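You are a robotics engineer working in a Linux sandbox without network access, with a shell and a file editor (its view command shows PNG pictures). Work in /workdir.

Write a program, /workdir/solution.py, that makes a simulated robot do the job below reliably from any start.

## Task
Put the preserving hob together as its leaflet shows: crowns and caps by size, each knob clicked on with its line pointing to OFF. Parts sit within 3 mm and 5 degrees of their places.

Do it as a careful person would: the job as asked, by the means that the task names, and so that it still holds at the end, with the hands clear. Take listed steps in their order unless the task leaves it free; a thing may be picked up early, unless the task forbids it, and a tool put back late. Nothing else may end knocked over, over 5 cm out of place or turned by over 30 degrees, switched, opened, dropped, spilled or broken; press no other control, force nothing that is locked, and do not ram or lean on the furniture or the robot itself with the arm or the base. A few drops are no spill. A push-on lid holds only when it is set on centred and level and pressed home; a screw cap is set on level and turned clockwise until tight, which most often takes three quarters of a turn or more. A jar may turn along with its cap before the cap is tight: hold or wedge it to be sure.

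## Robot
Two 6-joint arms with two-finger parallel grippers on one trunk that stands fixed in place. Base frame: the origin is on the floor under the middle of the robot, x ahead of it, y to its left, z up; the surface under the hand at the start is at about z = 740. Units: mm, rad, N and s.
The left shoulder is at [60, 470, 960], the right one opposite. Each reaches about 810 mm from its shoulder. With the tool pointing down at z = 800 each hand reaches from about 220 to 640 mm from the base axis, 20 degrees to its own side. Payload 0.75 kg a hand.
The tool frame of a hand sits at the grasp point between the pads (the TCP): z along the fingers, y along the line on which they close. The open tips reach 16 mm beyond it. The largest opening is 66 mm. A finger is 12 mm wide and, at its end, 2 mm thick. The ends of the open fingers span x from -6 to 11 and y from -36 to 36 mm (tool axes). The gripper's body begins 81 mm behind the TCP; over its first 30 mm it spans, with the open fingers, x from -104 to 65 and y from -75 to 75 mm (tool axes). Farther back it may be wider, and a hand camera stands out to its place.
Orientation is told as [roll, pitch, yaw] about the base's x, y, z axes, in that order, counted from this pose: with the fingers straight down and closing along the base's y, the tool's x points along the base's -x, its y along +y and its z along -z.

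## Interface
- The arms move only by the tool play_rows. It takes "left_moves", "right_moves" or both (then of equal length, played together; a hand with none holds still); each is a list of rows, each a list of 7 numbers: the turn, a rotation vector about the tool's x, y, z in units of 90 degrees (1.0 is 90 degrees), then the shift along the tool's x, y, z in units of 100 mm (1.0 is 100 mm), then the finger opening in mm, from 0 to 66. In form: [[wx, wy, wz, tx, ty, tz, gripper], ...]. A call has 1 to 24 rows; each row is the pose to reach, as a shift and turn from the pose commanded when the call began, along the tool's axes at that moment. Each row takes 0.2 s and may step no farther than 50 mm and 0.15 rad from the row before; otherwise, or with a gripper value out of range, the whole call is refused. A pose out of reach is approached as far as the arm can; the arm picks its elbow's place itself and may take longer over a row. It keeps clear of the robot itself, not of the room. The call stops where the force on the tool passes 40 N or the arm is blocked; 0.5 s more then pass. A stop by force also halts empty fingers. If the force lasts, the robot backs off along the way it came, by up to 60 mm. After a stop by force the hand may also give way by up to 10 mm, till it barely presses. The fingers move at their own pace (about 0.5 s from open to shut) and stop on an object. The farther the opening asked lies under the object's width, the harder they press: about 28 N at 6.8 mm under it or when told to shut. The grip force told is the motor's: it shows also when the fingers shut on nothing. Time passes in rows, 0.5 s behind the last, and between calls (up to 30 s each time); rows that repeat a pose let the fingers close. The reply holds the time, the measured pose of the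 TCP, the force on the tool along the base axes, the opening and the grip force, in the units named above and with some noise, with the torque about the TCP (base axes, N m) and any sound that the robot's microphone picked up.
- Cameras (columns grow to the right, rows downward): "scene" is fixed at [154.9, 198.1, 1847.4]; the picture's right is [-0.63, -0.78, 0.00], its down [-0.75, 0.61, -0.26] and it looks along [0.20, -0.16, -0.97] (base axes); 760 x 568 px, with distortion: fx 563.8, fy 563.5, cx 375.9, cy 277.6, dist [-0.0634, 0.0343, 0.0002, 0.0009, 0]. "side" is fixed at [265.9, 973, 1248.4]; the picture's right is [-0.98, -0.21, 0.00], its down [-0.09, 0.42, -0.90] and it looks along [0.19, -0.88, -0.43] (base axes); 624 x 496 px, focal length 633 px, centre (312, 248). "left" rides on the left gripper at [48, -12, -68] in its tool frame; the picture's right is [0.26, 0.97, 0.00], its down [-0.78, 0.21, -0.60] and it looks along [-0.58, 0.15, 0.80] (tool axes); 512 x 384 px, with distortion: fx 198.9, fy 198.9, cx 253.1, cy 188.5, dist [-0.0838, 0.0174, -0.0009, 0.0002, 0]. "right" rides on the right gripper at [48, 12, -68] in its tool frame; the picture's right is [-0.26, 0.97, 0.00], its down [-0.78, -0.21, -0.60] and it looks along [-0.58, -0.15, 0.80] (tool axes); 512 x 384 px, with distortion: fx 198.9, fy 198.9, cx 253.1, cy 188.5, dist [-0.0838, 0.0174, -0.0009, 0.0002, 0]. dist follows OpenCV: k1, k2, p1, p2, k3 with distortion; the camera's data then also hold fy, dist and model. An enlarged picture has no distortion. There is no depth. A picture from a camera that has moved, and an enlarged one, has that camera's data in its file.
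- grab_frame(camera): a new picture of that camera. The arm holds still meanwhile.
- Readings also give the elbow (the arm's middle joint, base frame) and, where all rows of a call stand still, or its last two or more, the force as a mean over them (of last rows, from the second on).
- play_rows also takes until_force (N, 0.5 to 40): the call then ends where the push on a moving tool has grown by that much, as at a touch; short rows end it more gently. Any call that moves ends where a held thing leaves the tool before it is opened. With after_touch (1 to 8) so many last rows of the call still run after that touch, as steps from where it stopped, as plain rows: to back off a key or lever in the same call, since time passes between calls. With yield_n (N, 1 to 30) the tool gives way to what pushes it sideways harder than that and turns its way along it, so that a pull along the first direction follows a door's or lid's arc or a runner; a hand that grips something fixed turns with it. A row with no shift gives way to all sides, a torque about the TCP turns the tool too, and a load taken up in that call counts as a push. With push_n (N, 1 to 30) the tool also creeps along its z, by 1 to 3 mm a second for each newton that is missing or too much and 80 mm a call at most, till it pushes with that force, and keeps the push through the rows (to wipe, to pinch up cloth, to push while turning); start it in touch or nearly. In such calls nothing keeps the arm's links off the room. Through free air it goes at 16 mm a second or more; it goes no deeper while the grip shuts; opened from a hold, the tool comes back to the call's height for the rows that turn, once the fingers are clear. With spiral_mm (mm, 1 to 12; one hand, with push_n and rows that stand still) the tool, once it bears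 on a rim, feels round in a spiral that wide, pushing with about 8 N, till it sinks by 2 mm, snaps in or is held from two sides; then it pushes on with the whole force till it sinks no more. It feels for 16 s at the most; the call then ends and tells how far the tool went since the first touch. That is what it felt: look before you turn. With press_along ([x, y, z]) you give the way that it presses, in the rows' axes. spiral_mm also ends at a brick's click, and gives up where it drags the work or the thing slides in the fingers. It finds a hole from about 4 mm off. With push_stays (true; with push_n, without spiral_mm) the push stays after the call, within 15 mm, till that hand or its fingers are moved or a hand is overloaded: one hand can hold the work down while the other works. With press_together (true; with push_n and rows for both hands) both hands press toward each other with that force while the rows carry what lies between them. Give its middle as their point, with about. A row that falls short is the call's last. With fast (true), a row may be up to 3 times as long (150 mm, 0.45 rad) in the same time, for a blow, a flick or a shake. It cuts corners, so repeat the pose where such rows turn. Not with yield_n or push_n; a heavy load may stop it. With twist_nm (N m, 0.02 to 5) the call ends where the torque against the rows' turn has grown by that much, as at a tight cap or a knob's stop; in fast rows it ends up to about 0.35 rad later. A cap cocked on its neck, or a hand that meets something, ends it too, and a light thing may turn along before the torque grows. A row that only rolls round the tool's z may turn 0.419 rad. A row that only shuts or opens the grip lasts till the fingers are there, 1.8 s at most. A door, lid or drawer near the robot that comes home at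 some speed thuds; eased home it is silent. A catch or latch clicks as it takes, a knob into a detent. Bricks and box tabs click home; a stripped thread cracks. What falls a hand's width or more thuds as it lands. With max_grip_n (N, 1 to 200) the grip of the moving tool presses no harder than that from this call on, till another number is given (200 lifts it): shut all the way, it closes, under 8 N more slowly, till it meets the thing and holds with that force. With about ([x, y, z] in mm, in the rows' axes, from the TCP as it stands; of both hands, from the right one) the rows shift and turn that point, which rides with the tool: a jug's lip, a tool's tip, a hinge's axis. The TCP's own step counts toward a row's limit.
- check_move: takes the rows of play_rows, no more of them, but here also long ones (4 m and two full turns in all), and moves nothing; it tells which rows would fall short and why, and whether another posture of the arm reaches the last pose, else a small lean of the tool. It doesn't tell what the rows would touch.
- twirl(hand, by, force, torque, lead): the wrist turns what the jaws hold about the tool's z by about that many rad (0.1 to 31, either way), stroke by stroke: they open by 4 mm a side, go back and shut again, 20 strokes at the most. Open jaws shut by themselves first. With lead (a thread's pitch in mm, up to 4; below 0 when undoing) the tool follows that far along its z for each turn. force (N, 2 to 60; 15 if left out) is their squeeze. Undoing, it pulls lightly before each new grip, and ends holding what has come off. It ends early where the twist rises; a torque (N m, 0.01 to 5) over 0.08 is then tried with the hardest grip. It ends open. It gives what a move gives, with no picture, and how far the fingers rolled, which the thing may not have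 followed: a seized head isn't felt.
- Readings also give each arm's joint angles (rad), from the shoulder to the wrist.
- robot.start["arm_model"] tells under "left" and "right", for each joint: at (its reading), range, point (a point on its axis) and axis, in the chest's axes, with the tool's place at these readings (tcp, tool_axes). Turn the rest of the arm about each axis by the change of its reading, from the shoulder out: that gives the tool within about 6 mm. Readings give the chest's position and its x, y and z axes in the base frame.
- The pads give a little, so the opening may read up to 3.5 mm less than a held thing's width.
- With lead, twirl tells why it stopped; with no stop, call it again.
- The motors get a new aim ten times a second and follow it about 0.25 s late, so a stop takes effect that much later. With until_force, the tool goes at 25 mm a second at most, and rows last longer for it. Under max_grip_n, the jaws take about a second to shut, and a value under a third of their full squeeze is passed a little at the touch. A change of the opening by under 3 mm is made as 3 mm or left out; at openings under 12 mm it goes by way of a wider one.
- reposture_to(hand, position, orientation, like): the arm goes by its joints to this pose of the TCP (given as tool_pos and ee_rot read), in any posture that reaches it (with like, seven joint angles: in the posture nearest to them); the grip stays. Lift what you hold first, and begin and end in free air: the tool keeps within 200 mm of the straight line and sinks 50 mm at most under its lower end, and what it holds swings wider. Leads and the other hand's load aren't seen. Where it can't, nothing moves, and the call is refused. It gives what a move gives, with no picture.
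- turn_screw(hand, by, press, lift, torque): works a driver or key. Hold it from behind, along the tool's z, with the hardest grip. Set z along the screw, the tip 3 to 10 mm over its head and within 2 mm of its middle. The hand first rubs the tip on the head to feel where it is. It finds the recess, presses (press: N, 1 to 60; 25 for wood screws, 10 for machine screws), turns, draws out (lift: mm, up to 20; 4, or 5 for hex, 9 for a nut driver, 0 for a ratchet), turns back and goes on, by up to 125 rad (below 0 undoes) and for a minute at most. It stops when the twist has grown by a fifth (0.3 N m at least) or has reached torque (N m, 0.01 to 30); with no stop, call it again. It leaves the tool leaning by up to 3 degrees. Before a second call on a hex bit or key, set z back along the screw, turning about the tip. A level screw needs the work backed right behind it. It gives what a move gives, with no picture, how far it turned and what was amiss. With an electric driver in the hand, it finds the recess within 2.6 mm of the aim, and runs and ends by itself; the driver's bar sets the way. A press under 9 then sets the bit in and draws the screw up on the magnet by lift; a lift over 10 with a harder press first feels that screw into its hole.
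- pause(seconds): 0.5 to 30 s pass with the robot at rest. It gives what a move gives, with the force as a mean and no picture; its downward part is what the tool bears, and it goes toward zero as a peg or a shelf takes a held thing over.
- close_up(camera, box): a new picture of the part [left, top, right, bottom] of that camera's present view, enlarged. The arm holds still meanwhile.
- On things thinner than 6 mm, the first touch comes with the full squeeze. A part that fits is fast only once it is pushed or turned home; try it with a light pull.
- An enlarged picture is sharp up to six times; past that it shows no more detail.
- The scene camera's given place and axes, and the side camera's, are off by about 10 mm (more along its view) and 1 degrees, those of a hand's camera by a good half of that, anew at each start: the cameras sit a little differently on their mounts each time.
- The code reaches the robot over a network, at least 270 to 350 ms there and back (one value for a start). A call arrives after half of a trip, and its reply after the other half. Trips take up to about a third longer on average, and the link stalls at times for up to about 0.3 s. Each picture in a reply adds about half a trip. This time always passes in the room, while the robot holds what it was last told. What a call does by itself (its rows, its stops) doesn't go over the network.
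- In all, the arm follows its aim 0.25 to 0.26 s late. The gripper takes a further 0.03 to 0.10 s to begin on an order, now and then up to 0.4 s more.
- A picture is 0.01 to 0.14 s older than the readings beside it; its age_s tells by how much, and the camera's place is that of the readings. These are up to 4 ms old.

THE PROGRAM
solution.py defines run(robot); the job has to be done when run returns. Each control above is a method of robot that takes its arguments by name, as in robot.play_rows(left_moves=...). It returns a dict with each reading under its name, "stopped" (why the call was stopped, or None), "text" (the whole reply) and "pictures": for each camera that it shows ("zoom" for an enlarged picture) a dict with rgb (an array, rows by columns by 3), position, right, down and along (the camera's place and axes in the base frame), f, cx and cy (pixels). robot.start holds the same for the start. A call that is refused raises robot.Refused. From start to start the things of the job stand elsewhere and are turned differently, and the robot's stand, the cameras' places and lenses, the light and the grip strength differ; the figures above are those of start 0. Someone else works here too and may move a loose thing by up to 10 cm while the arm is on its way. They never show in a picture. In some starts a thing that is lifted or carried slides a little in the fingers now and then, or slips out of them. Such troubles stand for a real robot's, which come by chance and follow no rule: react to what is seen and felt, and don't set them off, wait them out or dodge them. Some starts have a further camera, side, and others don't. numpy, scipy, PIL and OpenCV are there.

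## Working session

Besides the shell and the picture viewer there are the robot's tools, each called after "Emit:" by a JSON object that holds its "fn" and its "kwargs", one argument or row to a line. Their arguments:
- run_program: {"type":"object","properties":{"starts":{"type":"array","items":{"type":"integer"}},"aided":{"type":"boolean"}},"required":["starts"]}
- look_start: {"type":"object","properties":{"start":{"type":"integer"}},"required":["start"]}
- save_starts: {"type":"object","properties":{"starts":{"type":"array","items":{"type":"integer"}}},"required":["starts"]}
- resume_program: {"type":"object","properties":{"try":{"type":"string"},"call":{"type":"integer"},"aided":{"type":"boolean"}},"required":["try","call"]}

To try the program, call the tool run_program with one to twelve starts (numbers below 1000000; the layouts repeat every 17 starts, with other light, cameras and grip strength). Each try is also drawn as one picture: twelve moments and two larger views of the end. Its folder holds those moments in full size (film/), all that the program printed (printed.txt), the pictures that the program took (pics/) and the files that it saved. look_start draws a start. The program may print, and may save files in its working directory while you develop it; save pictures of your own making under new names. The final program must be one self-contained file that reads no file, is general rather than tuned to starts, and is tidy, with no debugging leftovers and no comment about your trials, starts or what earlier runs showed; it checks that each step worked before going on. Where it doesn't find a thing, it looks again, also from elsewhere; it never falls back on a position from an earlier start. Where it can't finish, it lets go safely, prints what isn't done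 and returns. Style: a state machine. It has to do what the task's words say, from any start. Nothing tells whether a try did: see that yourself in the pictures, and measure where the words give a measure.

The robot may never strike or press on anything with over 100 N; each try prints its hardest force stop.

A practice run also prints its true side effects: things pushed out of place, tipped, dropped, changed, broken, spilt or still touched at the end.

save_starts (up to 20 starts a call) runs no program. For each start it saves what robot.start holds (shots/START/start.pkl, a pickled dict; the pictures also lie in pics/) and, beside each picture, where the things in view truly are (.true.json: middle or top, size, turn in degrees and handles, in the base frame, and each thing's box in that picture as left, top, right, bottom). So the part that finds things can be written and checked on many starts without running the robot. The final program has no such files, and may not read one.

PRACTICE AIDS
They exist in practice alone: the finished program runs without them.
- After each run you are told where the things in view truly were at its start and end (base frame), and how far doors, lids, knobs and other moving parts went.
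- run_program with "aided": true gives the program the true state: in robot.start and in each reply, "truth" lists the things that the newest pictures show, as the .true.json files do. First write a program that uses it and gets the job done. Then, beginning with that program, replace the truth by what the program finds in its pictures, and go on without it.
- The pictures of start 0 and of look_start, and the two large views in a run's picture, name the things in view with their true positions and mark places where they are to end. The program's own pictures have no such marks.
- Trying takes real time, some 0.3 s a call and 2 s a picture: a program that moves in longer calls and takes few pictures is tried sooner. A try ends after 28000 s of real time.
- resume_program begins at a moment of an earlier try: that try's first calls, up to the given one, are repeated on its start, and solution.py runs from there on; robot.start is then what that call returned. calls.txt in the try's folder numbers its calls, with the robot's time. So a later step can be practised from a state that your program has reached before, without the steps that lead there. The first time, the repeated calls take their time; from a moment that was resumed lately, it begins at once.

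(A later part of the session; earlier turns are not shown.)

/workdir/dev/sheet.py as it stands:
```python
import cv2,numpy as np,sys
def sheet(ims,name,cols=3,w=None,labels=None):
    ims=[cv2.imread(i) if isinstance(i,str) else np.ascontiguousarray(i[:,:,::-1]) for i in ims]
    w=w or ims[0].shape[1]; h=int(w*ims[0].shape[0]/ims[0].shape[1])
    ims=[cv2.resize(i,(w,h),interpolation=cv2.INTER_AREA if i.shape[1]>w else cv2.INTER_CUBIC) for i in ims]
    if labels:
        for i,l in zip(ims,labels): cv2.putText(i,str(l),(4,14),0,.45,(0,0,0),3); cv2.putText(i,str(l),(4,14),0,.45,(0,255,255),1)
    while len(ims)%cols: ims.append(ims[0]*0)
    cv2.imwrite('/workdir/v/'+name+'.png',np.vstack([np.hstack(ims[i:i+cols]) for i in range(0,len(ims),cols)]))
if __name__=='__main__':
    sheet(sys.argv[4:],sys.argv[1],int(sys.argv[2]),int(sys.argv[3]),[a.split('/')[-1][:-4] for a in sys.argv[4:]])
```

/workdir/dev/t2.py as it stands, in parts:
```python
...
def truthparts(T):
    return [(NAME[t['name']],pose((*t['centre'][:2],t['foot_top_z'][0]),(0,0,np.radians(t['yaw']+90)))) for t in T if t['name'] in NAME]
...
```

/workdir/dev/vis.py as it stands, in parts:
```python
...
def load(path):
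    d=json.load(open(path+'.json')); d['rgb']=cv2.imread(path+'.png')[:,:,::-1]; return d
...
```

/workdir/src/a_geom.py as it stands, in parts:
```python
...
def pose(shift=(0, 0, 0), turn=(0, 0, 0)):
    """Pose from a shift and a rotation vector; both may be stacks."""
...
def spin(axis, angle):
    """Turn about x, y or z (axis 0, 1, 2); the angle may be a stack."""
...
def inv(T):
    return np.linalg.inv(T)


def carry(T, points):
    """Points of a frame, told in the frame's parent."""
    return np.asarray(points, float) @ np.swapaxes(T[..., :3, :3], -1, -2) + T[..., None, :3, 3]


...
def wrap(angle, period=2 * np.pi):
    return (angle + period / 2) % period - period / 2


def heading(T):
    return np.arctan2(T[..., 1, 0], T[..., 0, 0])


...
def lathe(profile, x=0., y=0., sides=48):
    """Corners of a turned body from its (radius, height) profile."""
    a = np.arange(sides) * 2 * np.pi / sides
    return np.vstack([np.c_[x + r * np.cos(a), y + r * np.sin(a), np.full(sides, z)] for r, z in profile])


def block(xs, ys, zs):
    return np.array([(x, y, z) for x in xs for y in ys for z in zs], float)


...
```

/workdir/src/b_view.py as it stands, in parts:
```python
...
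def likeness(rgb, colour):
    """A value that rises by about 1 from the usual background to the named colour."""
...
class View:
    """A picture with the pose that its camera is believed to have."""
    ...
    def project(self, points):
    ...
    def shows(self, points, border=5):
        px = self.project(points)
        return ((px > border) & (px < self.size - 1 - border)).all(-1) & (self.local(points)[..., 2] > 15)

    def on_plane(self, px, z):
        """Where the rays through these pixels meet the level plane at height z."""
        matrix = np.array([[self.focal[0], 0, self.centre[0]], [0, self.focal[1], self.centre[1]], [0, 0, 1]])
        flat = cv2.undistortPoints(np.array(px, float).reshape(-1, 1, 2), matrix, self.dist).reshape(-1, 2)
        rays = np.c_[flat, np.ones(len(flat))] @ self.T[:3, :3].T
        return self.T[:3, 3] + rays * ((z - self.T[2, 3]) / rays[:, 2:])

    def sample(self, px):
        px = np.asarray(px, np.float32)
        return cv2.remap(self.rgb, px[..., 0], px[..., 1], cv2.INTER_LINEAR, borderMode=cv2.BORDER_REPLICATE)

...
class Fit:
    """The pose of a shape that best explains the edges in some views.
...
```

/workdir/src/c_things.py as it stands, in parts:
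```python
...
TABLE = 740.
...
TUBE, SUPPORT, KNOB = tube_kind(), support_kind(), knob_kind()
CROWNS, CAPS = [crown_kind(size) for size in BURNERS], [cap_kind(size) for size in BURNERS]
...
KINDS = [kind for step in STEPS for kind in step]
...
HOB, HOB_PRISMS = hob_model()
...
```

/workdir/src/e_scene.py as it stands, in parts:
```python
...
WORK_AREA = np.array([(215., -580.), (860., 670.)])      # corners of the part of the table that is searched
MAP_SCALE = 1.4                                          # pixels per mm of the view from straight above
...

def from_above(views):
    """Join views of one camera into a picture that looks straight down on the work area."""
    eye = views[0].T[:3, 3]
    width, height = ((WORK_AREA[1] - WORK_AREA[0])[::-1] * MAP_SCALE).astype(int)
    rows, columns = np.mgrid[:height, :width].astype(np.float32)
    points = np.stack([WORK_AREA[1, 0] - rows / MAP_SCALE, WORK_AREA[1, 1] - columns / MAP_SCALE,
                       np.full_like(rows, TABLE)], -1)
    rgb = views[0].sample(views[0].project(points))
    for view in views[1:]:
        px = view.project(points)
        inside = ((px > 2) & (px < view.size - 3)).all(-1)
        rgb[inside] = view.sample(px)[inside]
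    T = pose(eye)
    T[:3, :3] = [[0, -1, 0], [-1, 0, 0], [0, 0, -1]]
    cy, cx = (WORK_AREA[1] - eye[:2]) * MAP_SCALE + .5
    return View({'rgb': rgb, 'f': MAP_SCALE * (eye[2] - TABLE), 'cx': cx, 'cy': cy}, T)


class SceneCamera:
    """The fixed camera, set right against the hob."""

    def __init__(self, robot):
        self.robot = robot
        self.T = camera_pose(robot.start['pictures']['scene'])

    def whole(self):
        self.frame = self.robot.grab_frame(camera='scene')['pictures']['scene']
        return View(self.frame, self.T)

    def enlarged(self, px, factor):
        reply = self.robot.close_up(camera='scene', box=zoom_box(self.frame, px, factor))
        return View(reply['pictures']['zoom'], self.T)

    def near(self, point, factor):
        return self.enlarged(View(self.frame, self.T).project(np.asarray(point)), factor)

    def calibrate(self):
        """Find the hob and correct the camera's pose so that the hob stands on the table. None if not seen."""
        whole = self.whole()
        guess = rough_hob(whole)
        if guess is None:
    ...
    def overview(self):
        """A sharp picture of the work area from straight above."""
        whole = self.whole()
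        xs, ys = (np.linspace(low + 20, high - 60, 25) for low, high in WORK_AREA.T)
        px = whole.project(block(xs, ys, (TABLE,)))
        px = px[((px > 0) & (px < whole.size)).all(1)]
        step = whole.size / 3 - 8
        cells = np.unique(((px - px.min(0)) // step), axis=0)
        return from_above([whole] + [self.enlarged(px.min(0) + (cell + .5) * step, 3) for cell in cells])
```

Emit:
{"fn": "run_program", "kwargs": {
  "starts": [0,1,2,3,5,7,8,10,11,14,15,16],
  "aided": true
}}

```text
start 0: the program ran to its end; ended at 17 s after 17 calls; force stops 0; side effects: none; picture: runs/007_start0/film.png
truly, at the start (base frame, mm): mixer tube middle [354.0, 94.0, 761.0], turned -93.0 degrees; large burner crown middle [607.0, -226.0, 752.0], turned -26.0 degrees; large burner cap middle [375.0, -239.0, 748.0], turned -92.0 degrees; pan support middle [539.0, 342.0, 766.0], turned -94.0 degrees; mixer tube middle [347.0, 160.0, 761.0], turned -84.0 degrees; small burner crown middle [556.0, -306.0, 752.0], turned -87.0 degrees; small burner cap middle [334.0, -342.0, 748.0], turned 78.0 degrees; pan support middle [379.0, 415.0, 766.0], turned -4.0 degrees; mixer tube middle [345.0, -28.0, 761.0], turned -121.0 degrees; medium burner crown middle [490.0, -204.0, 752.0], turned -66.0 degrees; medium burner cap middle [425.0, -341.0, 748.0], turned -59.0 degrees; pan support middle [634.0, 488.0, 766.0], turned 180.0 degrees; hob knob middle [301.0, 47.0, 753.0], turned 97.0 degrees; hob knob middle [342.0, -110.0, 753.0], turned -32.0 degrees; hob knob middle [277.0, -225.0, 753.0], turned 122.0 degrees; preserving hob middle [503.0, 50.0, 773.0], turned -90.0 degrees
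truly, at the end (base frame, mm): mixer tube middle [354.0, 94.0, 761.0], turned -93.0 degrees; large burner crown middle [607.0, -226.0, 752.0], turned -26.0 degrees; large burner cap middle [375.0, -239.0, 748.0], turned -92.0 degrees; pan support middle [539.0, 342.0, 766.0], turned -94.0 degrees; mixer tube middle [347.0, 160.0, 761.0], turned -84.0 degrees; small burner crown middle [556.0, -306.0, 752.0], turned -87.0 degrees; small burner cap middle [334.0, -342.0, 748.0], turned 78.0 degrees; pan support middle [379.0, 415.0, 766.0], turned -4.0 degrees; mixer tube middle [345.0, -28.0, 761.0], turned -121.0 degrees; medium burner crown middle [490.0, -204.0, 752.0], turned -66.0 degrees; medium burner cap middle [425.0, -341.0, 748.0], turned -59.0 degrees; pan support middle [634.0, 488.0, 766.0], turned 180.0 degrees; hob knob middle [301.0, 47.0, 753.0], turned 97.0 degrees; hob knob middle [342.0, -110.0, 753.0], turned -32.0 degrees; hob knob middle [277.0, -225.0, 753.0], turned 122.0 degrees
[512.3  37.7 740. ] -0.7133741801378921 [  0.4 -10.1  19.9  -0.8  -0.    0. ] 10.093800067901611

start 1: the program ran to its end; ended at 17 s after 16 calls; force stops 0; side effects: none; picture: runs/007_start1/film.png
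truly, at the start (base frame, mm): mixer tube middle [372.0, 155.0, 761.0], turned -121.0 degrees; large burner crown middle [694.0, -256.0, 752.0], turned -86.0 degrees; large burner cap middle [329.0, -253.0, 748.0], turned 130.0 degrees; pan support middle [642.0, 443.0, 766.0], turned -36.0 degrees; mixer tube middle [317.0, 341.0, 761.0], turned 180.0 degrees; small burner crown middle [608.0, -322.0, 752.0], turned 12.0 degrees; small burner cap middle [344.0, -340.0, 748.0], turned 109.0 degrees; pan support middle [421.0, 287.0, 766.0], turned -86.0 degrees; mixer tube middle [635.0, 326.0, 761.0], turned -124.0 degrees; medium burner crown middle [475.0, -275.0, 752.0], turned -102.0 degrees; medium burner cap middle [419.0, -370.0, 748.0], turned -172.0 degrees; pan support middle [361.0, 438.0, 766.0], turned -19.0 degrees; hob knob middle [347.0, 1.0, 753.0], turned -157.0 degrees; hob knob middle [359.0, -64.0, 753.0], turned -8.0 degrees; hob knob middle [275.0, -72.0, 753.0], turned 35.0 degrees; preserving hob middle [503.0, 0.0, 773.0], turned -90.0 degrees
truly, at the end (base frame, mm): mixer tube middle [372.0, 155.0, 761.0], turned -121.0 degrees; large burner crown middle [694.0, -256.0, 752.0], turned -86.0 degrees; large burner cap middle [329.0, -253.0, 748.0], turned 130.0 degrees; pan support middle [642.0, 443.0, 766.0], turned -36.0 degrees; mixer tube middle [317.0, 341.0, 761.0], turned 180.0 degrees; small burner crown middle [608.0, -322.0, 752.0], turned 12.0 degrees; small burner cap middle [344.0, -340.0, 748.0], turned 109.0 degrees; pan support middle [421.0, 287.0, 766.0], turned -86.0 degrees; mixer tube middle [635.0, 326.0, 761.0], turned -124.0 degrees; medium burner crown middle [475.0, -275.0, 752.0], turned -102.0 degrees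; medium burner cap middle [419.0, -370.0, 748.0], turned -172.0 degrees; pan support middle [361.0, 438.0, 766.0], turned -19.0 degrees; hob knob middle [347.0, 1.0, 753.0], turned -157.0 degrees; hob knob middle [359.0, -64.0, 753.0], turned -8.0 degrees; hob knob middle [275.0, -72.0, 753.0], turned 35.0 degrees
[512.   -9.2 740. ] 0.09630977258693585 [ 17.2   1.2 -22.2   0.3  -0.7   0.2] 6.213421106338501

start 2: the program ran to its end; ended at 18 s after 15 calls; force stops 0; side effects: none; picture: runs/007_start2/film.png
truly, at the start (base frame, mm): mixer tube middle [396.0, 51.0, 761.0], turned -138.0 degrees; large burner crown middle [612.0, -254.0, 752.0], turned -85.0 degrees; large burner cap middle [384.0, -221.0, 748.0], turned 110.0 degrees; pan support middle [579.0, 290.0, 766.0], turned -77.0 degrees; mixer tube middle [390.0, 124.0, 761.0], turned -143.0 degrees; small burner crown middle [689.0, -322.0, 752.0], turned -60.0 degrees; small burner cap middle [357.0, -327.0, 748.0], turned -113.0 degrees; pan support middle [355.0, 232.0, 766.0], turned -94.0 degrees; mixer tube middle [337.0, 384.0, 761.0], turned 120.0 degrees; medium burner crown middle [475.0, -260.0, 752.0], turned 64.0 degrees; medium burner cap middle [499.0, -377.0, 748.0], turned -90.0 degrees; pan support middle [466.0, 455.0, 766.0], turned -87.0 degrees; hob knob middle [355.0, -29.0, 753.0], turned -95.0 degrees; hob knob middle [414.0, -92.0, 753.0], turned 100.0 degrees; hob knob middle [350.0, -111.0, 753.0], turned 89.0 degrees; preserving hob middle [553.0, 0.0, 773.0], turned -90.0 degrees
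truly, at the end (base frame, mm): mixer tube middle [396.0, 51.0, 761.0], turned -138.0 degrees; large burner crown middle [612.0, -254.0, 752.0], turned -85.0 degrees; large burner cap middle [384.0, -221.0, 748.0], turned 110.0 degrees; pan support middle [579.0, 290.0, 766.0], turned -77.0 degrees; mixer tube middle [390.0, 124.0, 761.0], turned -143.0 degrees; small burner crown middle [689.0, -322.0, 752.0], turned -60.0 degrees; small burner cap middle [357.0, -327.0, 748.0], turned -113.0 degrees; pan support middle [355.0, 232.0, 766.0], turned -94.0 degrees; mixer tube middle [337.0, 384.0, 761.0], turned 120.0 degrees; medium burner crown middle [475.0, -260.0, 752.0], turned 64.0 degrees; medium burner cap middle [499.0, -377.0, 748.0], turned -90.0 degrees; pan support middle [466.0, 455.0, 766.0], turned -87.0 degrees; hob knob middle [355.0, -29.0, 753.0], turned -95.0 degrees; hob knob middle [414.0, -92.0, 753.0], turned 100.0 degrees; hob knob middle [350.0, -111.0, 753.0], turned 89.0 degrees
[563.8  12.  740. ] -0.00248168243078562 [  2.  -11.1  -6.3  -0.4  -0.1   0. ] 8.881648302078247

start 3: the program ran to its end; ended at 18 s after 16 calls; force stops 0; side effects: none; picture: runs/007_start3/film.png
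truly, at the start (base frame, mm): mixer tube middle [333.0, 519.0, 761.0], turned 13.0 degrees; large burner crown middle [701.0, -250.0, 752.0], turned -170.0 degrees; large burner cap middle [375.0, -223.0, 748.0], turned -97.0 degrees; pan support middle [656.0, 494.0, 766.0], turned 141.0 degrees; mixer tube middle [459.0, 297.0, 761.0], turned 148.0 degrees; small burner crown middle [643.0, -329.0, 752.0], turned 7.0 degrees; small burner cap middle [397.0, -343.0, 748.0], turned -35.0 degrees; pan support middle [360.0, 198.0, 766.0], turned 90.0 degrees; mixer tube middle [559.0, 292.0, 761.0], turned 166.0 degrees; medium burner crown middle [505.0, -235.0, 752.0], turned 134.0 degrees; medium burner cap middle [599.0, -259.0, 748.0], turned -169.0 degrees; pan support middle [473.0, 409.0, 766.0], turned 81.0 degrees; hob knob middle [364.0, 47.0, 753.0], turned -70.0 degrees; hob knob middle [386.0, -37.0, 753.0], turned 33.0 degrees; hob knob middle [410.0, -125.0, 753.0], turned 25.0 degrees; preserving hob middle [553.0, 50.0, 773.0], turned -90.0 degrees
truly, at the end (base frame, mm): mixer tube middle [333.0, 519.0, 761.0], turned 13.0 degrees; large burner crown middle [701.0, -250.0, 752.0], turned -170.0 degrees; large burner cap middle [375.0, -223.0, 748.0], turned -97.0 degrees; pan support middle [656.0, 494.0, 766.0], turned 141.0 degrees; mixer tube middle [459.0, 297.0, 761.0], turned 148.0 degrees; small burner crown middle [643.0, -329.0, 752.0], turned 7.0 degrees; small burner cap middle [397.0, -343.0, 748.0], turned -35.0 degrees; pan support middle [360.0, 198.0, 766.0], turned 90.0 degrees; mixer tube middle [559.0, 292.0, 761.0], turned 166.0 degrees; medium burner crown middle [505.0, -235.0, 752.0], turned 134.0 degrees; medium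 burner cap middle [599.0, -259.0, 748.0], turned -169.0 degrees; pan support middle [473.0, 409.0, 766.0], turned 81.0 degrees; hob knob middle [364.0, 47.0, 753.0], turned -70.0 degrees; hob knob middle [386.0, -37.0, 753.0], turned 33.0 degrees; hob knob middle [410.0, -125.0, 753.0], turned 25.0 degrees
[537.8  57.7 740. ] 0.0970971511535266 [ -2.4  -1.1 -24.2   0.3   0.1  -0. ] 8.562648057937622

start 5: the program ran to its end; ended at 17 s after 15 calls; force stops 0; side effects: none; picture: runs/007_start5/film.png
truly, at the start (base frame, mm): mixer tube middle [333.0, 336.0, 761.0], turned 47.0 degrees; large burner crown middle [654.0, -277.0, 752.0], turned 139.0 degrees; large burner cap middle [319.0, -223.0, 748.0], turned -89.0 degrees; pan support middle [675.0, 378.0, 766.0], turned 132.0 degrees; mixer tube middle [281.0, 206.0, 761.0], turned -4.0 degrees; small burner crown middle [516.0, -338.0, 752.0], turned -64.0 degrees; small burner cap middle [320.0, -316.0, 748.0], turned -127.0 degrees; pan support middle [461.0, 355.0, 766.0], turned -71.0 degrees; mixer tube middle [333.0, 292.0, 761.0], turned -178.0 degrees; medium burner crown middle [485.0, -261.0, 752.0], turned -83.0 degrees; medium burner cap middle [404.0, -316.0, 748.0], turned 146.0 degrees; pan support middle [382.0, 522.0, 766.0], turned 177.0 degrees; hob knob middle [342.0, 162.0, 753.0], turned 38.0 degrees; hob knob middle [334.0, 57.0, 753.0], turned -143.0 degrees; hob knob middle [352.0, -29.0, 753.0], turned 70.0 degrees; preserving hob middle [503.0, 50.0, 773.0], turned -90.0 degrees
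truly, at the end (base frame, mm): mixer tube middle [333.0, 336.0, 761.0], turned 47.0 degrees; large burner crown middle [654.0, -277.0, 752.0], turned 139.0 degrees; large burner cap middle [319.0, -223.0, 748.0], turned -89.0 degrees; pan support middle [675.0, 378.0, 766.0], turned 132.0 degrees; mixer tube middle [281.0, 206.0, 761.0], turned -4.0 degrees; small burner crown middle [516.0, -338.0, 752.0], turned -64.0 degrees; small burner cap middle [320.0, -316.0, 748.0], turned -127.0 degrees; pan support middle [461.0, 355.0, 766.0], turned -71.0 degrees; mixer tube middle [333.0, 292.0, 761.0], turned -178.0 degrees; medium burner crown middle [485.0, -261.0, 752.0], turned -83.0 degrees; medium burner cap middle [404.0, -316.0, 748.0], turned 146.0 degrees; pan support middle [382.0, 522.0, 766.0], turned 177.0 degrees; hob knob middle [342.0, 162.0, 753.0], turned 38.0 degrees; hob knob middle [334.0, 57.0, 753.0], turned -143.0 degrees; hob knob middle [352.0, -29.0, 753.0], turned 70.0 degrees
[504.   67.2 740. ] -0.3472151800093264 [-8.5  0.7  2.1 -0.   0.3 -0.1] 8.722987651824951

start 7: the program ran to its end; ended at 18 s after 15 calls; force stops 0; side effects: none; picture: runs/007_start7/film.png
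truly, at the start (base frame, mm): mixer tube middle [681.0, 168.0, 761.0], turned 96.0 degrees; large burner crown middle [608.0, -275.0, 752.0], turned -90.0 degrees; large burner cap middle [447.0, -251.0, 748.0], turned 178.0 degrees; pan support middle [749.0, 356.0, 766.0], turned 124.0 degrees; mixer tube middle [336.0, 21.0, 761.0], turned -2.0 degrees; small burner crown middle [758.0, -305.0, 752.0], turned 142.0 degrees; small burner cap middle [359.0, -311.0, 748.0], turned -77.0 degrees; pan support middle [461.0, 319.0, 766.0], turned -87.0 degrees; mixer tube middle [336.0, 258.0, 761.0], turned -111.0 degrees; medium burner crown middle [526.0, -281.0, 752.0], turned -24.0 degrees; medium burner cap middle [519.0, -389.0, 748.0], turned -92.0 degrees; pan support middle [446.0, 451.0, 766.0], turned 4.0 degrees; hob knob middle [391.0, -14.0, 753.0], turned -11.0 degrees; hob knob middle [377.0, -93.0, 753.0], turned 60.0 degrees; hob knob middle [339.0, -201.0, 753.0], turned 109.0 degrees; preserving hob middle [553.0, 0.0, 773.0], turned -90.0 degrees
truly, at the end (base frame, mm): mixer tube middle [681.0, 168.0, 761.0], turned 96.0 degrees; large burner crown middle [608.0, -275.0, 752.0], turned -90.0 degrees; large burner cap middle [447.0, -251.0, 748.0], turned 178.0 degrees; pan support middle [749.0, 356.0, 766.0], turned 124.0 degrees; mixer tube middle [336.0, 21.0, 761.0], turned -2.0 degrees; small burner crown middle [758.0, -305.0, 752.0], turned 142.0 degrees; small burner cap middle [359.0, -311.0, 748.0], turned -77.0 degrees; pan support middle [461.0, 319.0, 766.0], turned -87.0 degrees; mixer tube middle [336.0, 258.0, 761.0], turned -111.0 degrees; medium burner crown middle [526.0, -281.0, 752.0], turned -24.0 degrees; medium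 burner cap middle [519.0, -389.0, 748.0], turned -92.0 degrees; pan support middle [446.0, 451.0, 766.0], turned 4.0 degrees; hob knob middle [391.0, -14.0, 753.0], turned -11.0 degrees; hob knob middle [377.0, -93.0, 753.0], turned 60.0 degrees; hob knob middle [339.0, -201.0, 753.0], turned 109.0 degrees
[546.3  27.4 740. ] -0.6046043233911524 [-16.1   0.8  12.7  -0.1   0.6  -0.2] 5.527682542800903

start 8: the program ran to its end; ended at 17 s after 17 calls; force stops 0; side effects: none; picture: runs/007_start8/film.png
truly, at the start (base frame, mm): mixer tube middle [356.0, 218.0, 761.0], turned 163.0 degrees; large burner crown middle [612.0, -171.0, 752.0], turned -82.0 degrees; large burner cap middle [351.0, -120.0, 748.0], turned 0.0 degrees; pan support middle [572.0, 385.0, 766.0], turned -89.0 degrees; mixer tube middle [348.0, 284.0, 761.0], turned -10.0 degrees; small burner crown middle [597.0, -270.0, 752.0], turned -74.0 degrees; small burner cap middle [331.0, -286.0, 748.0], turned -30.0 degrees; pan support middle [396.0, 402.0, 766.0], turned 90.0 degrees; mixer tube middle [296.0, 383.0, 761.0], turned -104.0 degrees; medium burner crown middle [489.0, -190.0, 752.0], turned 64.0 degrees; medium burner cap middle [422.0, -279.0, 748.0], turned -94.0 degrees; pan support middle [611.0, 532.0, 766.0], turned -90.0 degrees; hob knob middle [299.0, 107.0, 753.0], turned 72.0 degrees; hob knob middle [358.0, 32.0, 753.0], turned -141.0 degrees; hob knob middle [279.0, 42.0, 753.0], turned -131.0 degrees; preserving hob middle [503.0, 100.0, 773.0], turned -90.0 degrees
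truly, at the end (base frame, mm): mixer tube middle [356.0, 218.0, 761.0], turned 163.0 degrees; large burner crown middle [612.0, -171.0, 752.0], turned -82.0 degrees; large burner cap middle [351.0, -120.0, 748.0], turned 0.0 degrees; pan support middle [572.0, 385.0, 766.0], turned -89.0 degrees; mixer tube middle [348.0, 284.0, 761.0], turned -10.0 degrees; small burner crown middle [597.0, -270.0, 752.0], turned -74.0 degrees; small burner cap middle [331.0, -286.0, 748.0], turned -30.0 degrees; pan support middle [396.0, 402.0, 766.0], turned 90.0 degrees; mixer tube middle [296.0, 383.0, 761.0], turned -104.0 degrees; medium burner crown middle [489.0, -190.0, 752.0], turned 64.0 degrees; medium burner cap middle [422.0, -279.0, 748.0], turned -94.0 degrees; pan support middle [611.0, 532.0, 766.0], turned -90.0 degrees; hob knob middle [299.0, 107.0, 753.0], turned 72.0 degrees; hob knob middle [358.0, 32.0, 753.0], turned -141.0 degrees; hob knob middle [279.0, 42.0, 753.0], turned -131.0 degrees
[492.1 113.  740. ] 0.007440577424901454 [-1.  12.  -3.6  0.6  0.1 -0. ] 10.04286789894104

start 10: the program ran to its end; ended at 18 s after 17 calls; force stops 0; side effects: none; picture: runs/007_start10/film.png
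truly, at the start (base frame, mm): mixer tube middle [335.0, 213.0, 761.0], turned 63.0 degrees; large burner crown middle [578.0, -173.0, 752.0], turned -179.0 degrees; large burner cap middle [340.0, -182.0, 748.0], turned 33.0 degrees; pan support middle [646.0, 475.0, 766.0], turned -5.0 degrees; mixer tube middle [416.0, -14.0, 761.0], turned -128.0 degrees; small burner crown middle [618.0, -261.0, 752.0], turned -103.0 degrees; small burner cap middle [385.0, -294.0, 748.0], turned -19.0 degrees; pan support middle [489.0, 389.0, 766.0], turned -79.0 degrees; mixer tube middle [353.0, -19.0, 761.0], turned 178.0 degrees; medium burner crown middle [439.0, -157.0, 752.0], turned -78.0 degrees; medium burner cap middle [461.0, -256.0, 748.0], turned -4.0 degrees; pan support middle [399.0, 555.0, 766.0], turned -14.0 degrees; hob knob middle [382.0, 140.0, 753.0], turned 119.0 degrees; hob knob middle [393.0, 43.0, 753.0], turned 25.0 degrees; hob knob middle [377.0, -82.0, 753.0], turned -59.0 degrees; preserving hob middle [553.0, 100.0, 773.0], turned -90.0 degrees
truly, at the end (base frame, mm): mixer tube middle [335.0, 213.0, 761.0], turned 63.0 degrees; large burner crown middle [578.0, -173.0, 752.0], turned -179.0 degrees; large burner cap middle [340.0, -182.0, 748.0], turned 33.0 degrees; pan support middle [646.0, 475.0, 766.0], turned -5.0 degrees; mixer tube middle [416.0, -14.0, 761.0], turned -128.0 degrees; small burner crown middle [618.0, -261.0, 752.0], turned -103.0 degrees; small burner cap middle [385.0, -294.0, 748.0], turned -19.0 degrees; pan support middle [489.0, 389.0, 766.0], turned -79.0 degrees; mixer tube middle [353.0, -19.0, 761.0], turned 178.0 degrees; medium burner crown middle [439.0, -157.0, 752.0], turned -78.0 degrees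; medium burner cap middle [461.0, -256.0, 748.0], turned -4.0 degrees; pan support middle [399.0, 555.0, 766.0], turned -14.0 degrees; hob knob middle [382.0, 140.0, 753.0], turned 119.0 degrees; hob knob middle [393.0, 43.0, 753.0], turned 25.0 degrees; hob knob middle [377.0, -82.0, 753.0], turned -59.0 degrees
[583.1  98.2 740. ] 0.5190791532764834 [ -4.1 -26.1  -5.1  -1.2   0.2  -0.1] 9.113858699798584

start 11: the program ran to its end; ended at 17 s after 15 calls; force stops 0; side effects: none; picture: runs/007_start11/film.png
truly, at the start (base frame, mm): mixer tube middle [390.0, 292.0, 761.0], turned 131.0 degrees; large burner crown middle [683.0, -186.0, 752.0], turned 80.0 degrees; large burner cap middle [381.0, -205.0, 748.0], turned 95.0 degrees; pan support middle [399.0, 390.0, 766.0], turned -92.0 degrees; mixer tube middle [344.0, 175.0, 761.0], turned -23.0 degrees; small burner crown middle [631.0, -263.0, 752.0], turned -73.0 degrees; small burner cap middle [367.0, -287.0, 748.0], turned 171.0 degrees; pan support middle [755.0, 514.0, 766.0], turned -125.0 degrees; mixer tube middle [408.0, 208.0, 761.0], turned -155.0 degrees; medium burner crown middle [566.0, -183.0, 752.0], turned -90.0 degrees; medium burner cap middle [508.0, -268.0, 748.0], turned -4.0 degrees; pan support middle [507.0, 531.0, 766.0], turned 175.0 degrees; hob knob middle [400.0, 87.0, 753.0], turned -156.0 degrees; hob knob middle [407.0, 16.0, 753.0], turned -150.0 degrees; hob knob middle [412.0, -125.0, 753.0], turned 173.0 degrees; preserving hob middle [553.0, 100.0, 773.0], turned -90.0 degrees
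truly, at the end (base frame, mm): mixer tube middle [390.0, 292.0, 761.0], turned 131.0 degrees; large burner crown middle [683.0, -186.0, 752.0], turned 80.0 degrees; large burner cap middle [381.0, -205.0, 748.0], turned 95.0 degrees; pan support middle [399.0, 390.0, 766.0], turned -92.0 degrees; mixer tube middle [344.0, 175.0, 761.0], turned -23.0 degrees; small burner crown middle [631.0, -263.0, 752.0], turned -73.0 degrees; small burner cap middle [367.0, -287.0, 748.0], turned 171.0 degrees; pan support middle [755.0, 514.0, 766.0], turned -125.0 degrees; mixer tube middle [408.0, 208.0, 761.0], turned -155.0 degrees; medium burner crown middle [566.0, -183.0, 752.0], turned -90.0 degrees; medium burner cap middle [508.0, -268.0, 748.0], turned -4.0 degrees; pan support middle [507.0, 531.0, 766.0], turned 175.0 degrees; hob knob middle [400.0, 87.0, 753.0], turned -156.0 degrees; hob knob middle [407.0, 16.0, 753.0], turned -150.0 degrees; hob knob middle [412.0, -125.0, 753.0], turned 173.0 degrees
[544.6 136.  740. ] 0.21624102516795646 [-16.5 -12.1   1.2  -0.6   0.8  -0.1] 5.598100185394287

start 14: the program ran to its end; ended at 18 s after 17 calls; force stops 0; side effects: none; picture: runs/007_start14/film.png
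truly, at the start (base frame, mm): mixer tube middle [358.0, 1.0, 761.0], turned -2.0 degrees; large burner crown middle [602.0, -284.0, 752.0], turned -96.0 degrees; large burner cap middle [387.0, -239.0, 748.0], turned -105.0 degrees; pan support middle [603.0, 301.0, 766.0], turned -107.0 degrees; mixer tube middle [400.0, -30.0, 761.0], turned -78.0 degrees; small burner crown middle [595.0, -377.0, 752.0], turned -157.0 degrees; small burner cap middle [387.0, -355.0, 748.0], turned -146.0 degrees; pan support middle [425.0, 330.0, 766.0], turned -135.0 degrees; mixer tube middle [325.0, -94.0, 761.0], turned -13.0 degrees; medium burner crown middle [476.0, -270.0, 752.0], turned -67.0 degrees; medium burner cap middle [481.0, -388.0, 748.0], turned -75.0 degrees; pan support middle [623.0, 456.0, 766.0], turned -162.0 degrees; hob knob middle [410.0, 194.0, 753.0], turned 54.0 degrees; hob knob middle [378.0, -79.0, 753.0], turned 80.0 degrees; hob knob middle [397.0, -154.0, 753.0], turned -101.0 degrees; preserving hob middle [553.0, 0.0, 773.0], turned -90.0 degrees
truly, at the end (base frame, mm): mixer tube middle [358.0, 1.0, 761.0], turned -2.0 degrees; large burner crown middle [602.0, -284.0, 752.0], turned -96.0 degrees; large burner cap middle [387.0, -239.0, 748.0], turned -105.0 degrees; pan support middle [603.0, 301.0, 766.0], turned -107.0 degrees; mixer tube middle [400.0, -30.0, 761.0], turned -78.0 degrees; small burner crown middle [595.0, -377.0, 752.0], turned -157.0 degrees; small burner cap middle [387.0, -355.0, 748.0], turned -146.0 degrees; pan support middle [425.0, 330.0, 766.0], turned -135.0 degrees; mixer tube middle [325.0, -94.0, 761.0], turned -13.0 degrees; medium burner crown middle [476.0, -270.0, 752.0], turned -67.0 degrees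; medium burner cap middle [481.0, -388.0, 748.0], turned -75.0 degrees; pan support middle [623.0, 456.0, 766.0], turned -162.0 degrees; hob knob middle [410.0, 194.0, 753.0], turned 54.0 degrees; hob knob middle [378.0, -79.0, 753.0], turned 80.0 degrees; hob knob middle [397.0, -154.0, 753.0], turned -101.0 degrees
[560.8  11.6 740. ] 0.12262940439982255 [ -7.  -10.6   6.3  -0.5   0.3  -0.1] 9.769088983535767

start 15: the program ran to its end; ended at 17 s after 15 calls; force stops 0; side effects: none; picture: runs/007_start15/film.png
truly, at the start (base frame, mm): mixer tube middle [390.0, 1.0, 761.0], turned -92.0 degrees; large burner crown middle [549.0, -278.0, 752.0], turned -69.0 degrees; large burner cap middle [338.0, -338.0, 748.0], turned -104.0 degrees; pan support middle [598.0, 305.0, 766.0], turned -172.0 degrees; mixer tube middle [387.0, -208.0, 761.0], turned -9.0 degrees; small burner crown middle [712.0, -345.0, 752.0], turned -74.0 degrees; small burner cap middle [431.0, -357.0, 748.0], turned -85.0 degrees; pan support middle [443.0, 295.0, 766.0], turned 164.0 degrees; mixer tube middle [412.0, 57.0, 761.0], turned 103.0 degrees; medium burner crown middle [448.0, -282.0, 752.0], turned -54.0 degrees; medium burner cap middle [506.0, -389.0, 748.0], turned -75.0 degrees; pan support middle [655.0, 446.0, 766.0], turned -91.0 degrees; hob knob middle [323.0, -7.0, 753.0], turned -90.0 degrees; hob knob middle [413.0, -57.0, 753.0], turned -115.0 degrees; hob knob middle [416.0, -146.0, 753.0], turned 106.0 degrees; preserving hob middle [553.0, 0.0, 773.0], turned -90.0 degrees
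truly, at the end (base frame, mm): mixer tube middle [390.0, 1.0, 761.0], turned -92.0 degrees; large burner crown middle [549.0, -278.0, 752.0], turned -69.0 degrees; large burner cap middle [338.0, -338.0, 748.0], turned -104.0 degrees; pan support middle [598.0, 305.0, 766.0], turned -172.0 degrees; mixer tube middle [387.0, -208.0, 761.0], turned -9.0 degrees; small burner crown middle [712.0, -345.0, 752.0], turned -74.0 degrees; small burner cap middle [431.0, -357.0, 748.0], turned -85.0 degrees; pan support middle [443.0, 295.0, 766.0], turned 164.0 degrees; mixer tube middle [412.0, 57.0, 761.0], turned 103.0 degrees; medium burner crown middle [448.0, -282.0, 752.0], turned -54.0 degrees; medium burner cap middle [506.0, -389.0, 748.0], turned -75.0 degrees; pan support middle [655.0, 446.0, 766.0], turned -91.0 degrees; hob knob middle [323.0, -7.0, 753.0], turned -90.0 degrees; hob knob middle [413.0, -57.0, 753.0], turned -115.0 degrees; hob knob middle [416.0, -146.0, 753.0], turned 106.0 degrees
[548.7   8.  740. ] -1.628590819564231 [-12.1  14.1  -2.4   0.7   0.6  -0.1] 5.950929880142212

start 16: the program ran to its end; ended at 18 s after 17 calls; force stops 0; side effects: none; picture: runs/007_start16/film.png
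truly, at the start (base frame, mm): mixer tube middle [329.0, 112.0, 761.0], turned -70.0 degrees; large burner crown middle [574.0, -323.0, 752.0], turned -74.0 degrees; large burner cap middle [287.0, -292.0, 748.0], turned 168.0 degrees; pan support middle [519.0, 254.0, 766.0], turned -88.0 degrees; mixer tube middle [280.0, 108.0, 761.0], turned -46.0 degrees; small burner crown middle [569.0, -440.0, 752.0], turned 110.0 degrees; small burner cap middle [298.0, -377.0, 748.0], turned 154.0 degrees; pan support middle [362.0, 278.0, 766.0], turned -46.0 degrees; mixer tube middle [370.0, -160.0, 761.0], turned 89.0 degrees; medium burner crown middle [491.0, -306.0, 752.0], turned -85.0 degrees; medium burner cap middle [410.0, -435.0, 748.0], turned -42.0 degrees; pan support middle [560.0, 396.0, 766.0], turned 105.0 degrees; hob knob middle [333.0, -63.0, 753.0], turned -153.0 degrees; hob knob middle [305.0, -163.0, 753.0], turned 151.0 degrees; hob knob middle [379.0, -304.0, 753.0], turned 65.0 degrees; preserving hob middle [503.0, -50.0, 773.0], turned -90.0 degrees
truly, at the end (base frame, mm): mixer tube middle [329.0, 112.0, 761.0], turned -70.0 degrees; large burner crown middle [574.0, -323.0, 752.0], turned -74.0 degrees; large burner cap middle [287.0, -292.0, 748.0], turned 168.0 degrees; pan support middle [519.0, 254.0, 766.0], turned -88.0 degrees; mixer tube middle [280.0, 108.0, 761.0], turned -46.0 degrees; small burner crown middle [569.0, -440.0, 752.0], turned 110.0 degrees; small burner cap middle [298.0, -377.0, 748.0], turned 154.0 degrees; pan support middle [362.0, 278.0, 766.0], turned -46.0 degrees; mixer tube middle [370.0, -160.0, 761.0], turned 89.0 degrees; medium burner crown middle [491.0, -306.0, 752.0], turned -85.0 degrees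; medium burner cap middle [410.0, -435.0, 748.0], turned -42.0 degrees; pan support middle [560.0, 396.0, 766.0], turned 105.0 degrees; hob knob middle [333.0, -63.0, 753.0], turned -153.0 degrees; hob knob middle [305.0, -163.0, 753.0], turned 151.0 degrees; hob knob middle [379.0, -304.0, 753.0], turned 65.0 degrees
[500.6 -41.7 740. ] 0.4081436987382062 [ 2.5 -0.6 -5.7  0.1 -0.1  0.1] 9.735090494155884
```

```bash
cd /workdir/dev; cat > t3.py <<'E'
from lib import *
S=[0,1,2,3,5,7,8,10,11,14,15,16]
def top(s,run='007'):
    d=pickle.load(open(f'../runs/{run}_start{s}/top.pkl','rb')); return View(d,d['T']),d['hob'],d['truth']
if __name__=='__main__':
    sheet([top(s)[0].rgb.astype(np.uint8) for s in S],'a',3,660,S)
E
python3 t3.py
```

```text
(no output)
```

View /workdir/v/a.png

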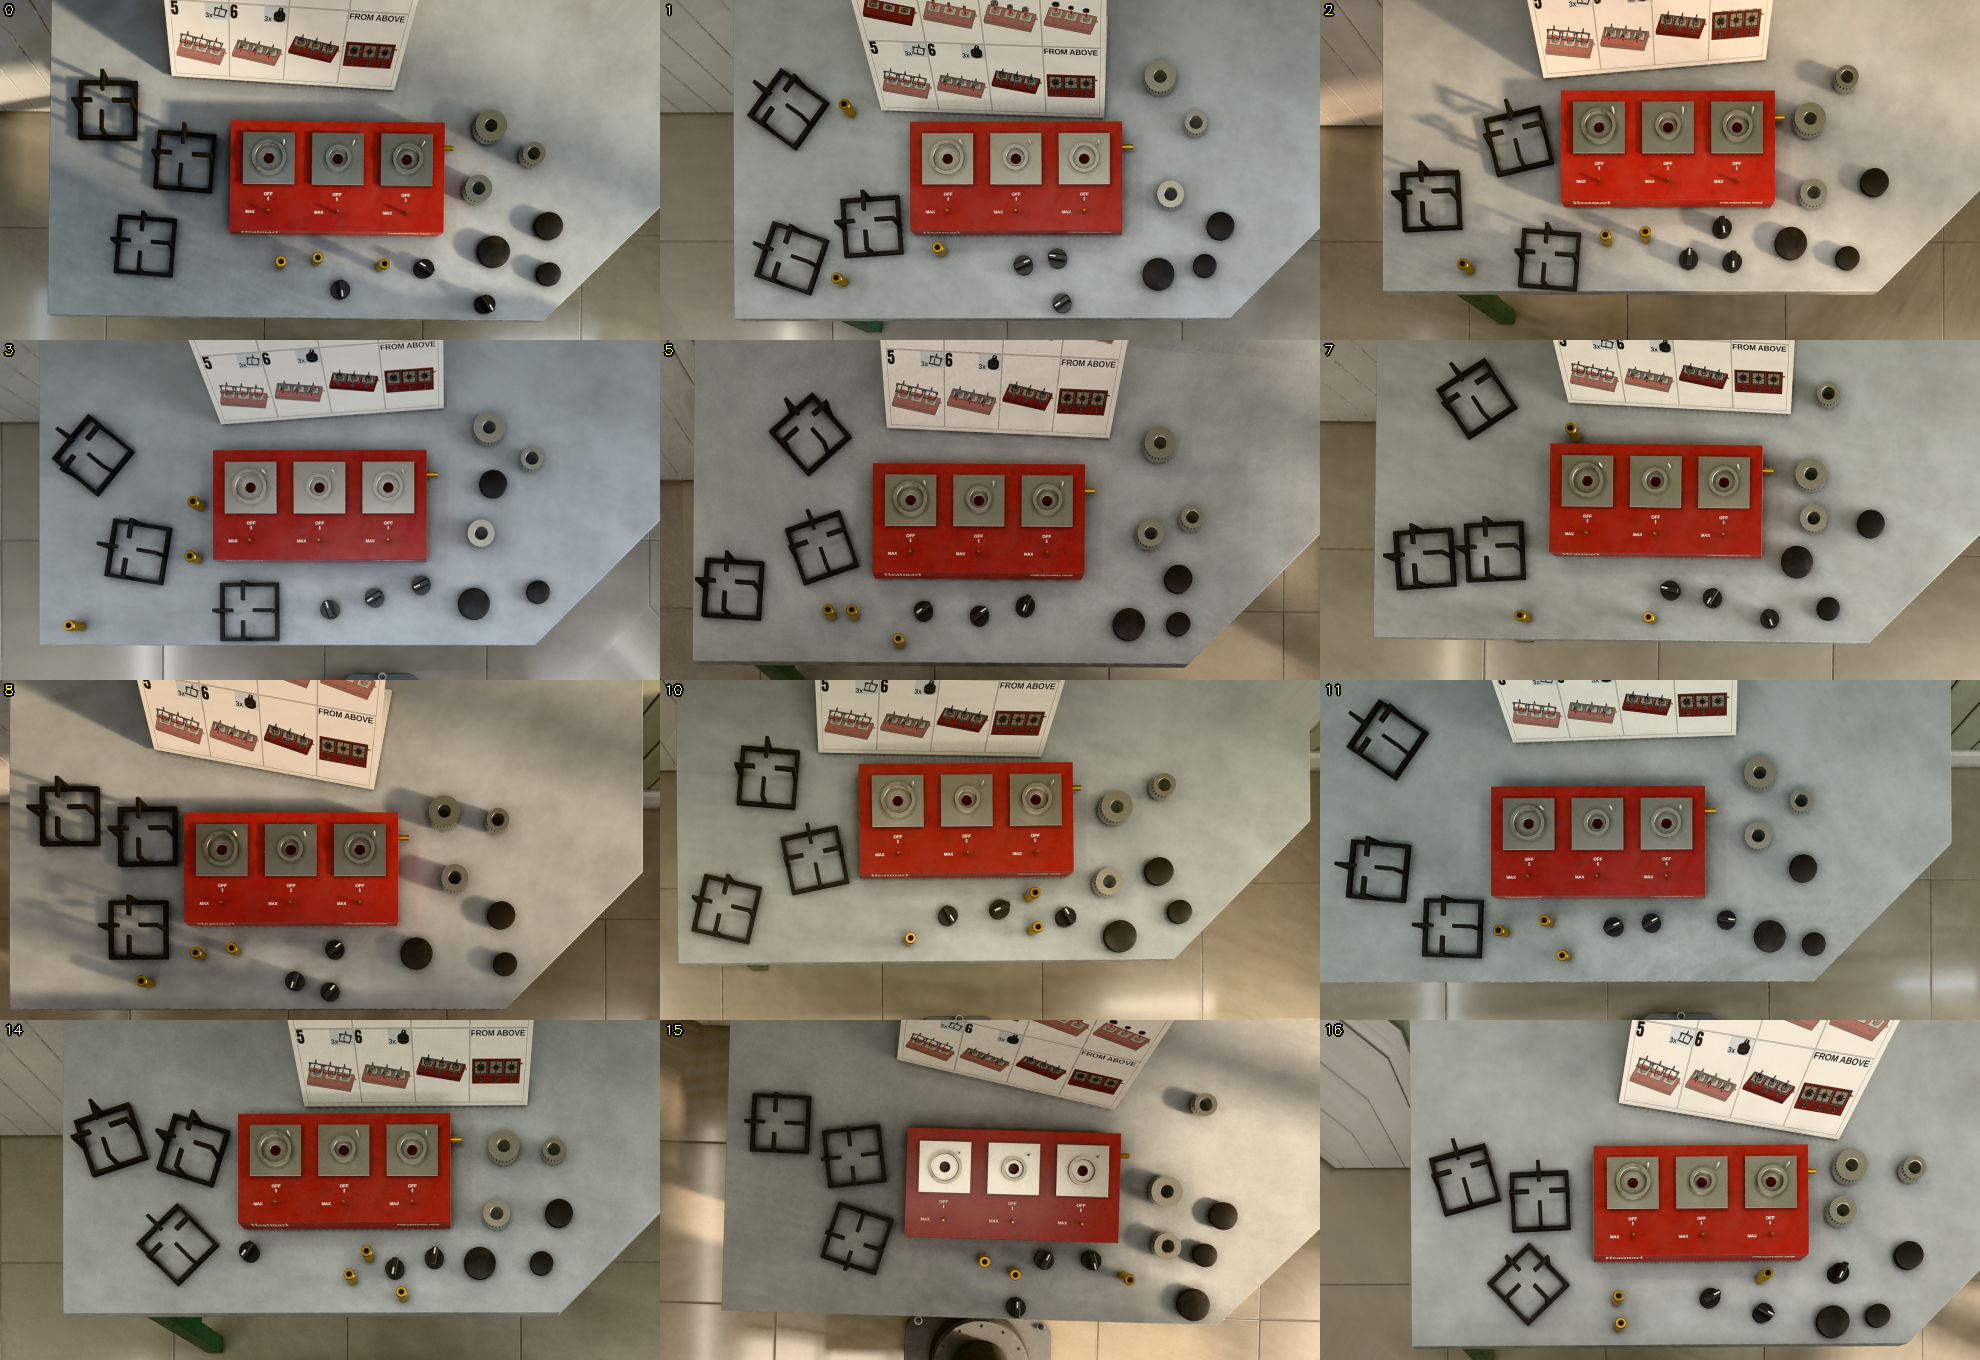

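```bash
cd /workdir/src; python3 - <<'E'
s=open('e_scene.py').read()
a=s.index('def from_above'); b=s.index('class SceneCamera')
s=s[:a]+'''def from_above(views):
    """Join enlarged views of one camera into a picture that looks straight down on the work area."""
    eye = views[0].T[:3, 3]
    T = pose(eye)
    T[:3, :3] = [[0, -1, 0], [-1, 0, 0], [0, 0, -1]]
    width, height = ((WORK_AREA[1] - WORK_AREA[0])[::-1] * MAP_SCALE).astype(int)
    cy, cx = (WORK_AREA[1] - eye[:2]) * MAP_SCALE + .5
    rgb = np.full((height, width, 3), 128)
    top = View({'rgb': rgb, 'f': MAP_SCALE * (eye[2] - TABLE), 'cx': cx, 'cy': cy}, T)
    corners = block(*WORK_AREA.T, (TABLE,))
    for view in views:
        warp = cv2.getPerspectiveTransform(np.float32(view.project(corners) - 2), np.float32(top.project(corners)))
        cv2.warpPerspective(view.rgb[2:-2, 2:-2], warp, (width, height), top.rgb, borderMode=cv2.BORDER_TRANSPARENT)
    return top


def table_front(top, hob):
    """How far in front of the hob's middle the table ends."""
    xs = -np.arange(140., 400.)
    points = carry(hob, block(xs, np.arange(-200., 200., 4.), (0,))).reshape(len(xs), -1, 3)
    rgb = np.log(top.sample(top.project(points)) + 10)
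    step = np.median(np.linalg.norm(rgb[3:] - rgb[:-3], axis=2), axis=1)
    ends = (step > .07) | ~top.shows(points[3:]).all(1)
    return -xs[ends.argmax() if ends.any() else -1]


def flat_marks(kind):
    """Edges that look the same from anywhere above: their colour, height, and points and normals for each turn."""
    a = np.arange(24) * np.pi / 12
    ring = np.c_[np.cos(a), np.sin(a)]
    if kind is SUPPORT:
        side = np.array([(x, y, nx, 0) for x, nx in ((55.5, 1), (47.3, -1)) for y in (-40, -27, -14, 14, 27, 40)])
        turns = np.arange(20) * np.pi / 40
        frames = [spin(2, turn + np.arange(4) * np.pi / 2)[:, :2, :2].transpose(0, 2, 1) for turn in turns]
        return 'black', 4, [(t, np.vstack(side[:, :2] @ f), np.vstack(side[:, 2:] @ f)) for t, f in zip(turns, frames)]
    if kind in CROWNS:
        return 'grey', 25, [(0, np.vstack([ring * kind.radius, ring * 12]), np.vstack([ring, ring]))]
    return ('brass', 34, [(0, ring * 10.5, ring)]) if kind is TUBE else ('black', 9, [(0, ring * kind.radius, ring)])


def candidates(top, kind, floor, count):
    """The most likely poses of a kind of part that stands at the floor's height."""
    colour, height, turns = flat_marks(kind)
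    shrink = 2
    small = cv2.resize(top.rgb, None, fx=1 / shrink, fy=1 / shrink, interpolation=cv2.INTER_AREA)
    f = cv2.GaussianBlur(likeness(small, colour), (0, 0), .7)
    gy, gx = np.gradient(f)
    norm = np.hypot(gx, gy) + .05
    gx, gy = np.pad(gx / norm, 70), np.pad(gy / norm, 70)
    scale = top.scale(np.array([0, 0, floor + height])) / shrink
    scores = np.zeros((len(turns), *f.shape), np.float32)
    for score, (_, points, normals) in zip(scores, turns):
        for (row, column), (nx, ny) in zip((70 - points * scale).round().astype(int), normals):
            window = np.s_[row:row + f.shape[0], column:column + f.shape[1]]
            drop = cv2.addWeighted(gy[window], nx, gx[window], ny, 0)
            score += abs(drop) if colour == 'grey' else drop
    best = scores.max(0) / len(turns[0][1])
    rows, columns = np.nonzero((best >= cv2.dilate(best, np.ones((11, 11)))) & (best > .22))
    order = np.argsort(-best[rows, columns])[:count]
    if not len(order):
        return []
    rows, columns = rows[order], columns[order]
    places = top.on_plane((np.c_[columns, rows] + .5) * shrink - .5, floor + height)
    return [pose((x, y, floor), (0, 0, turns[k][0]))
            for (x, y, _), k in zip(places, scores[:, rows, columns].argmax(0))]


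def knob_turn(view, T):
    """The knob's pose turned so that its line lies on the brightest stripe of its top."""
    turned = T @ spin(2, np.arange(72) * np.pi / 36)
    stripe = block((6, 8, 10, 12, 14), (0,), (KNOB.height,))
    return turned[view.sample(view.project(carry(turned, stripe))).min(2).mean(1).argmax()]


def looks_right(view, kind, fit):
    """Whether the fitted part has most of its edges, and is dark where it should be."""
    if fit.share < (.5 if kind in CROWNS else .62) or fit.count < 20:
        return False
    if kind is KNOB or kind in CAPS:
        face = carry(fit.T, lathe([(.75 * kind.radius, 13.5)], sides=16))
        around = carry(fit.T, lathe([(kind.radius + 14, 9)], sides=16))
        inside, outside = (view.sample(view.project(points)[None])[0].max(1) for points in (face, around))
        return np.median(inside) < .68 * np.percentile(outside, 70)
    return True


def fit_standing(view, kind, guess, things=()):
    """Fit a part that stands level near the guess; None if there is none."""
    spread = np.r_[4, 4, 0, 0, 0, .1 * bool(kind.symmetry)]
    if kind is KNOB:
        guess = knob_turn(view, Fit([view], kind.shape[:1], guess, spread * (1, 1, 1, 1, 1, 0), (4, 2)).T)
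    fit = Fit([view], kind.shape, guess, spread, (5 if kind is TUBE else 3, 2, 1, .7), blockers=things)
    return fit if looks_right(view, kind, fit) else None


'''+s[b:]
s=s.replace("from_above([whole] + [self.enlarged","from_above([self.enlarged")
open('e_scene.py','w').write(s)
E
cd ../dev; cat > t4.py <<'E'
from t3 import *
from t2 import truthparts
for s in S:
    v,hob,truth=top(s); P=truthparts(truth); c=np.array([t['centre'] for t in truth if t['name']=='preserving hob'][0])[:2]+[0,10]; W=hob@inv(pose((*c,TABLE)))
    P=[(k,W@T) for k,T in P]; t=time.time(); line=[];E=[]
    for kind in KINDS:
        good=[];bad=[];rank=[]
        for i,g in enumerate(candidates(v,kind,TABLE,10)):
            l=carry(inv(hob),g[None,:3,3])[0]
            if abs(l[0])<100 and abs(l[1])<195: continue
            f=fit_standing(v,kind,g,[(HOB,hob)])
            if f is None: continue
            d=[(np.linalg.norm(T[:2,3]-f.T[:2,3]),j) for j,(k,T) in enumerate(P)]; dd,j=min(d)
            if dd<4 and P[j][0] is kind: good.append(f.share); rank.append(i); E.append((dd,abs(np.degrees(wrap(heading(f.T)-heading(P[j][1]),2*np.pi/kind.symmetry))) if kind.symmetry else 0))
            else: bad.append((round(f.share,2),P[j][0].name if dd<10 else tuple(l[:2].round())))
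        line.append(f"{kind.name[0]+kind.name.split()[-1][:2]} {'' if len(good)==len(kind.seats) else 'MISSING'} {min(good or [0]):.2f}/{max(rank or [0])} {bad or ''}")
    print(s,round(table_front(v,hob)),np.max(E,0),round(time.time()-t,1),' '.join(line))
E
python3 t4.py
```

```text
Traceback (most recent call last):
  File "/workdir/dev/t4.py", line 4, in <module>
    v,hob,truth=top(s); P=truthparts(truth); c=np.array([t['centre'] for t in truth if t['name']=='preserving hob'][0])[:2]+[0,10]; W=hob@inv(pose((*c,TABLE)))
                                                        ~~~~~~~~~~~~~~~~~~~~~~~~~~~~~~~~~~~~~~~~~~~~~~~~~~~~~~~~~~~^^^
IndexError: list index out of range
```

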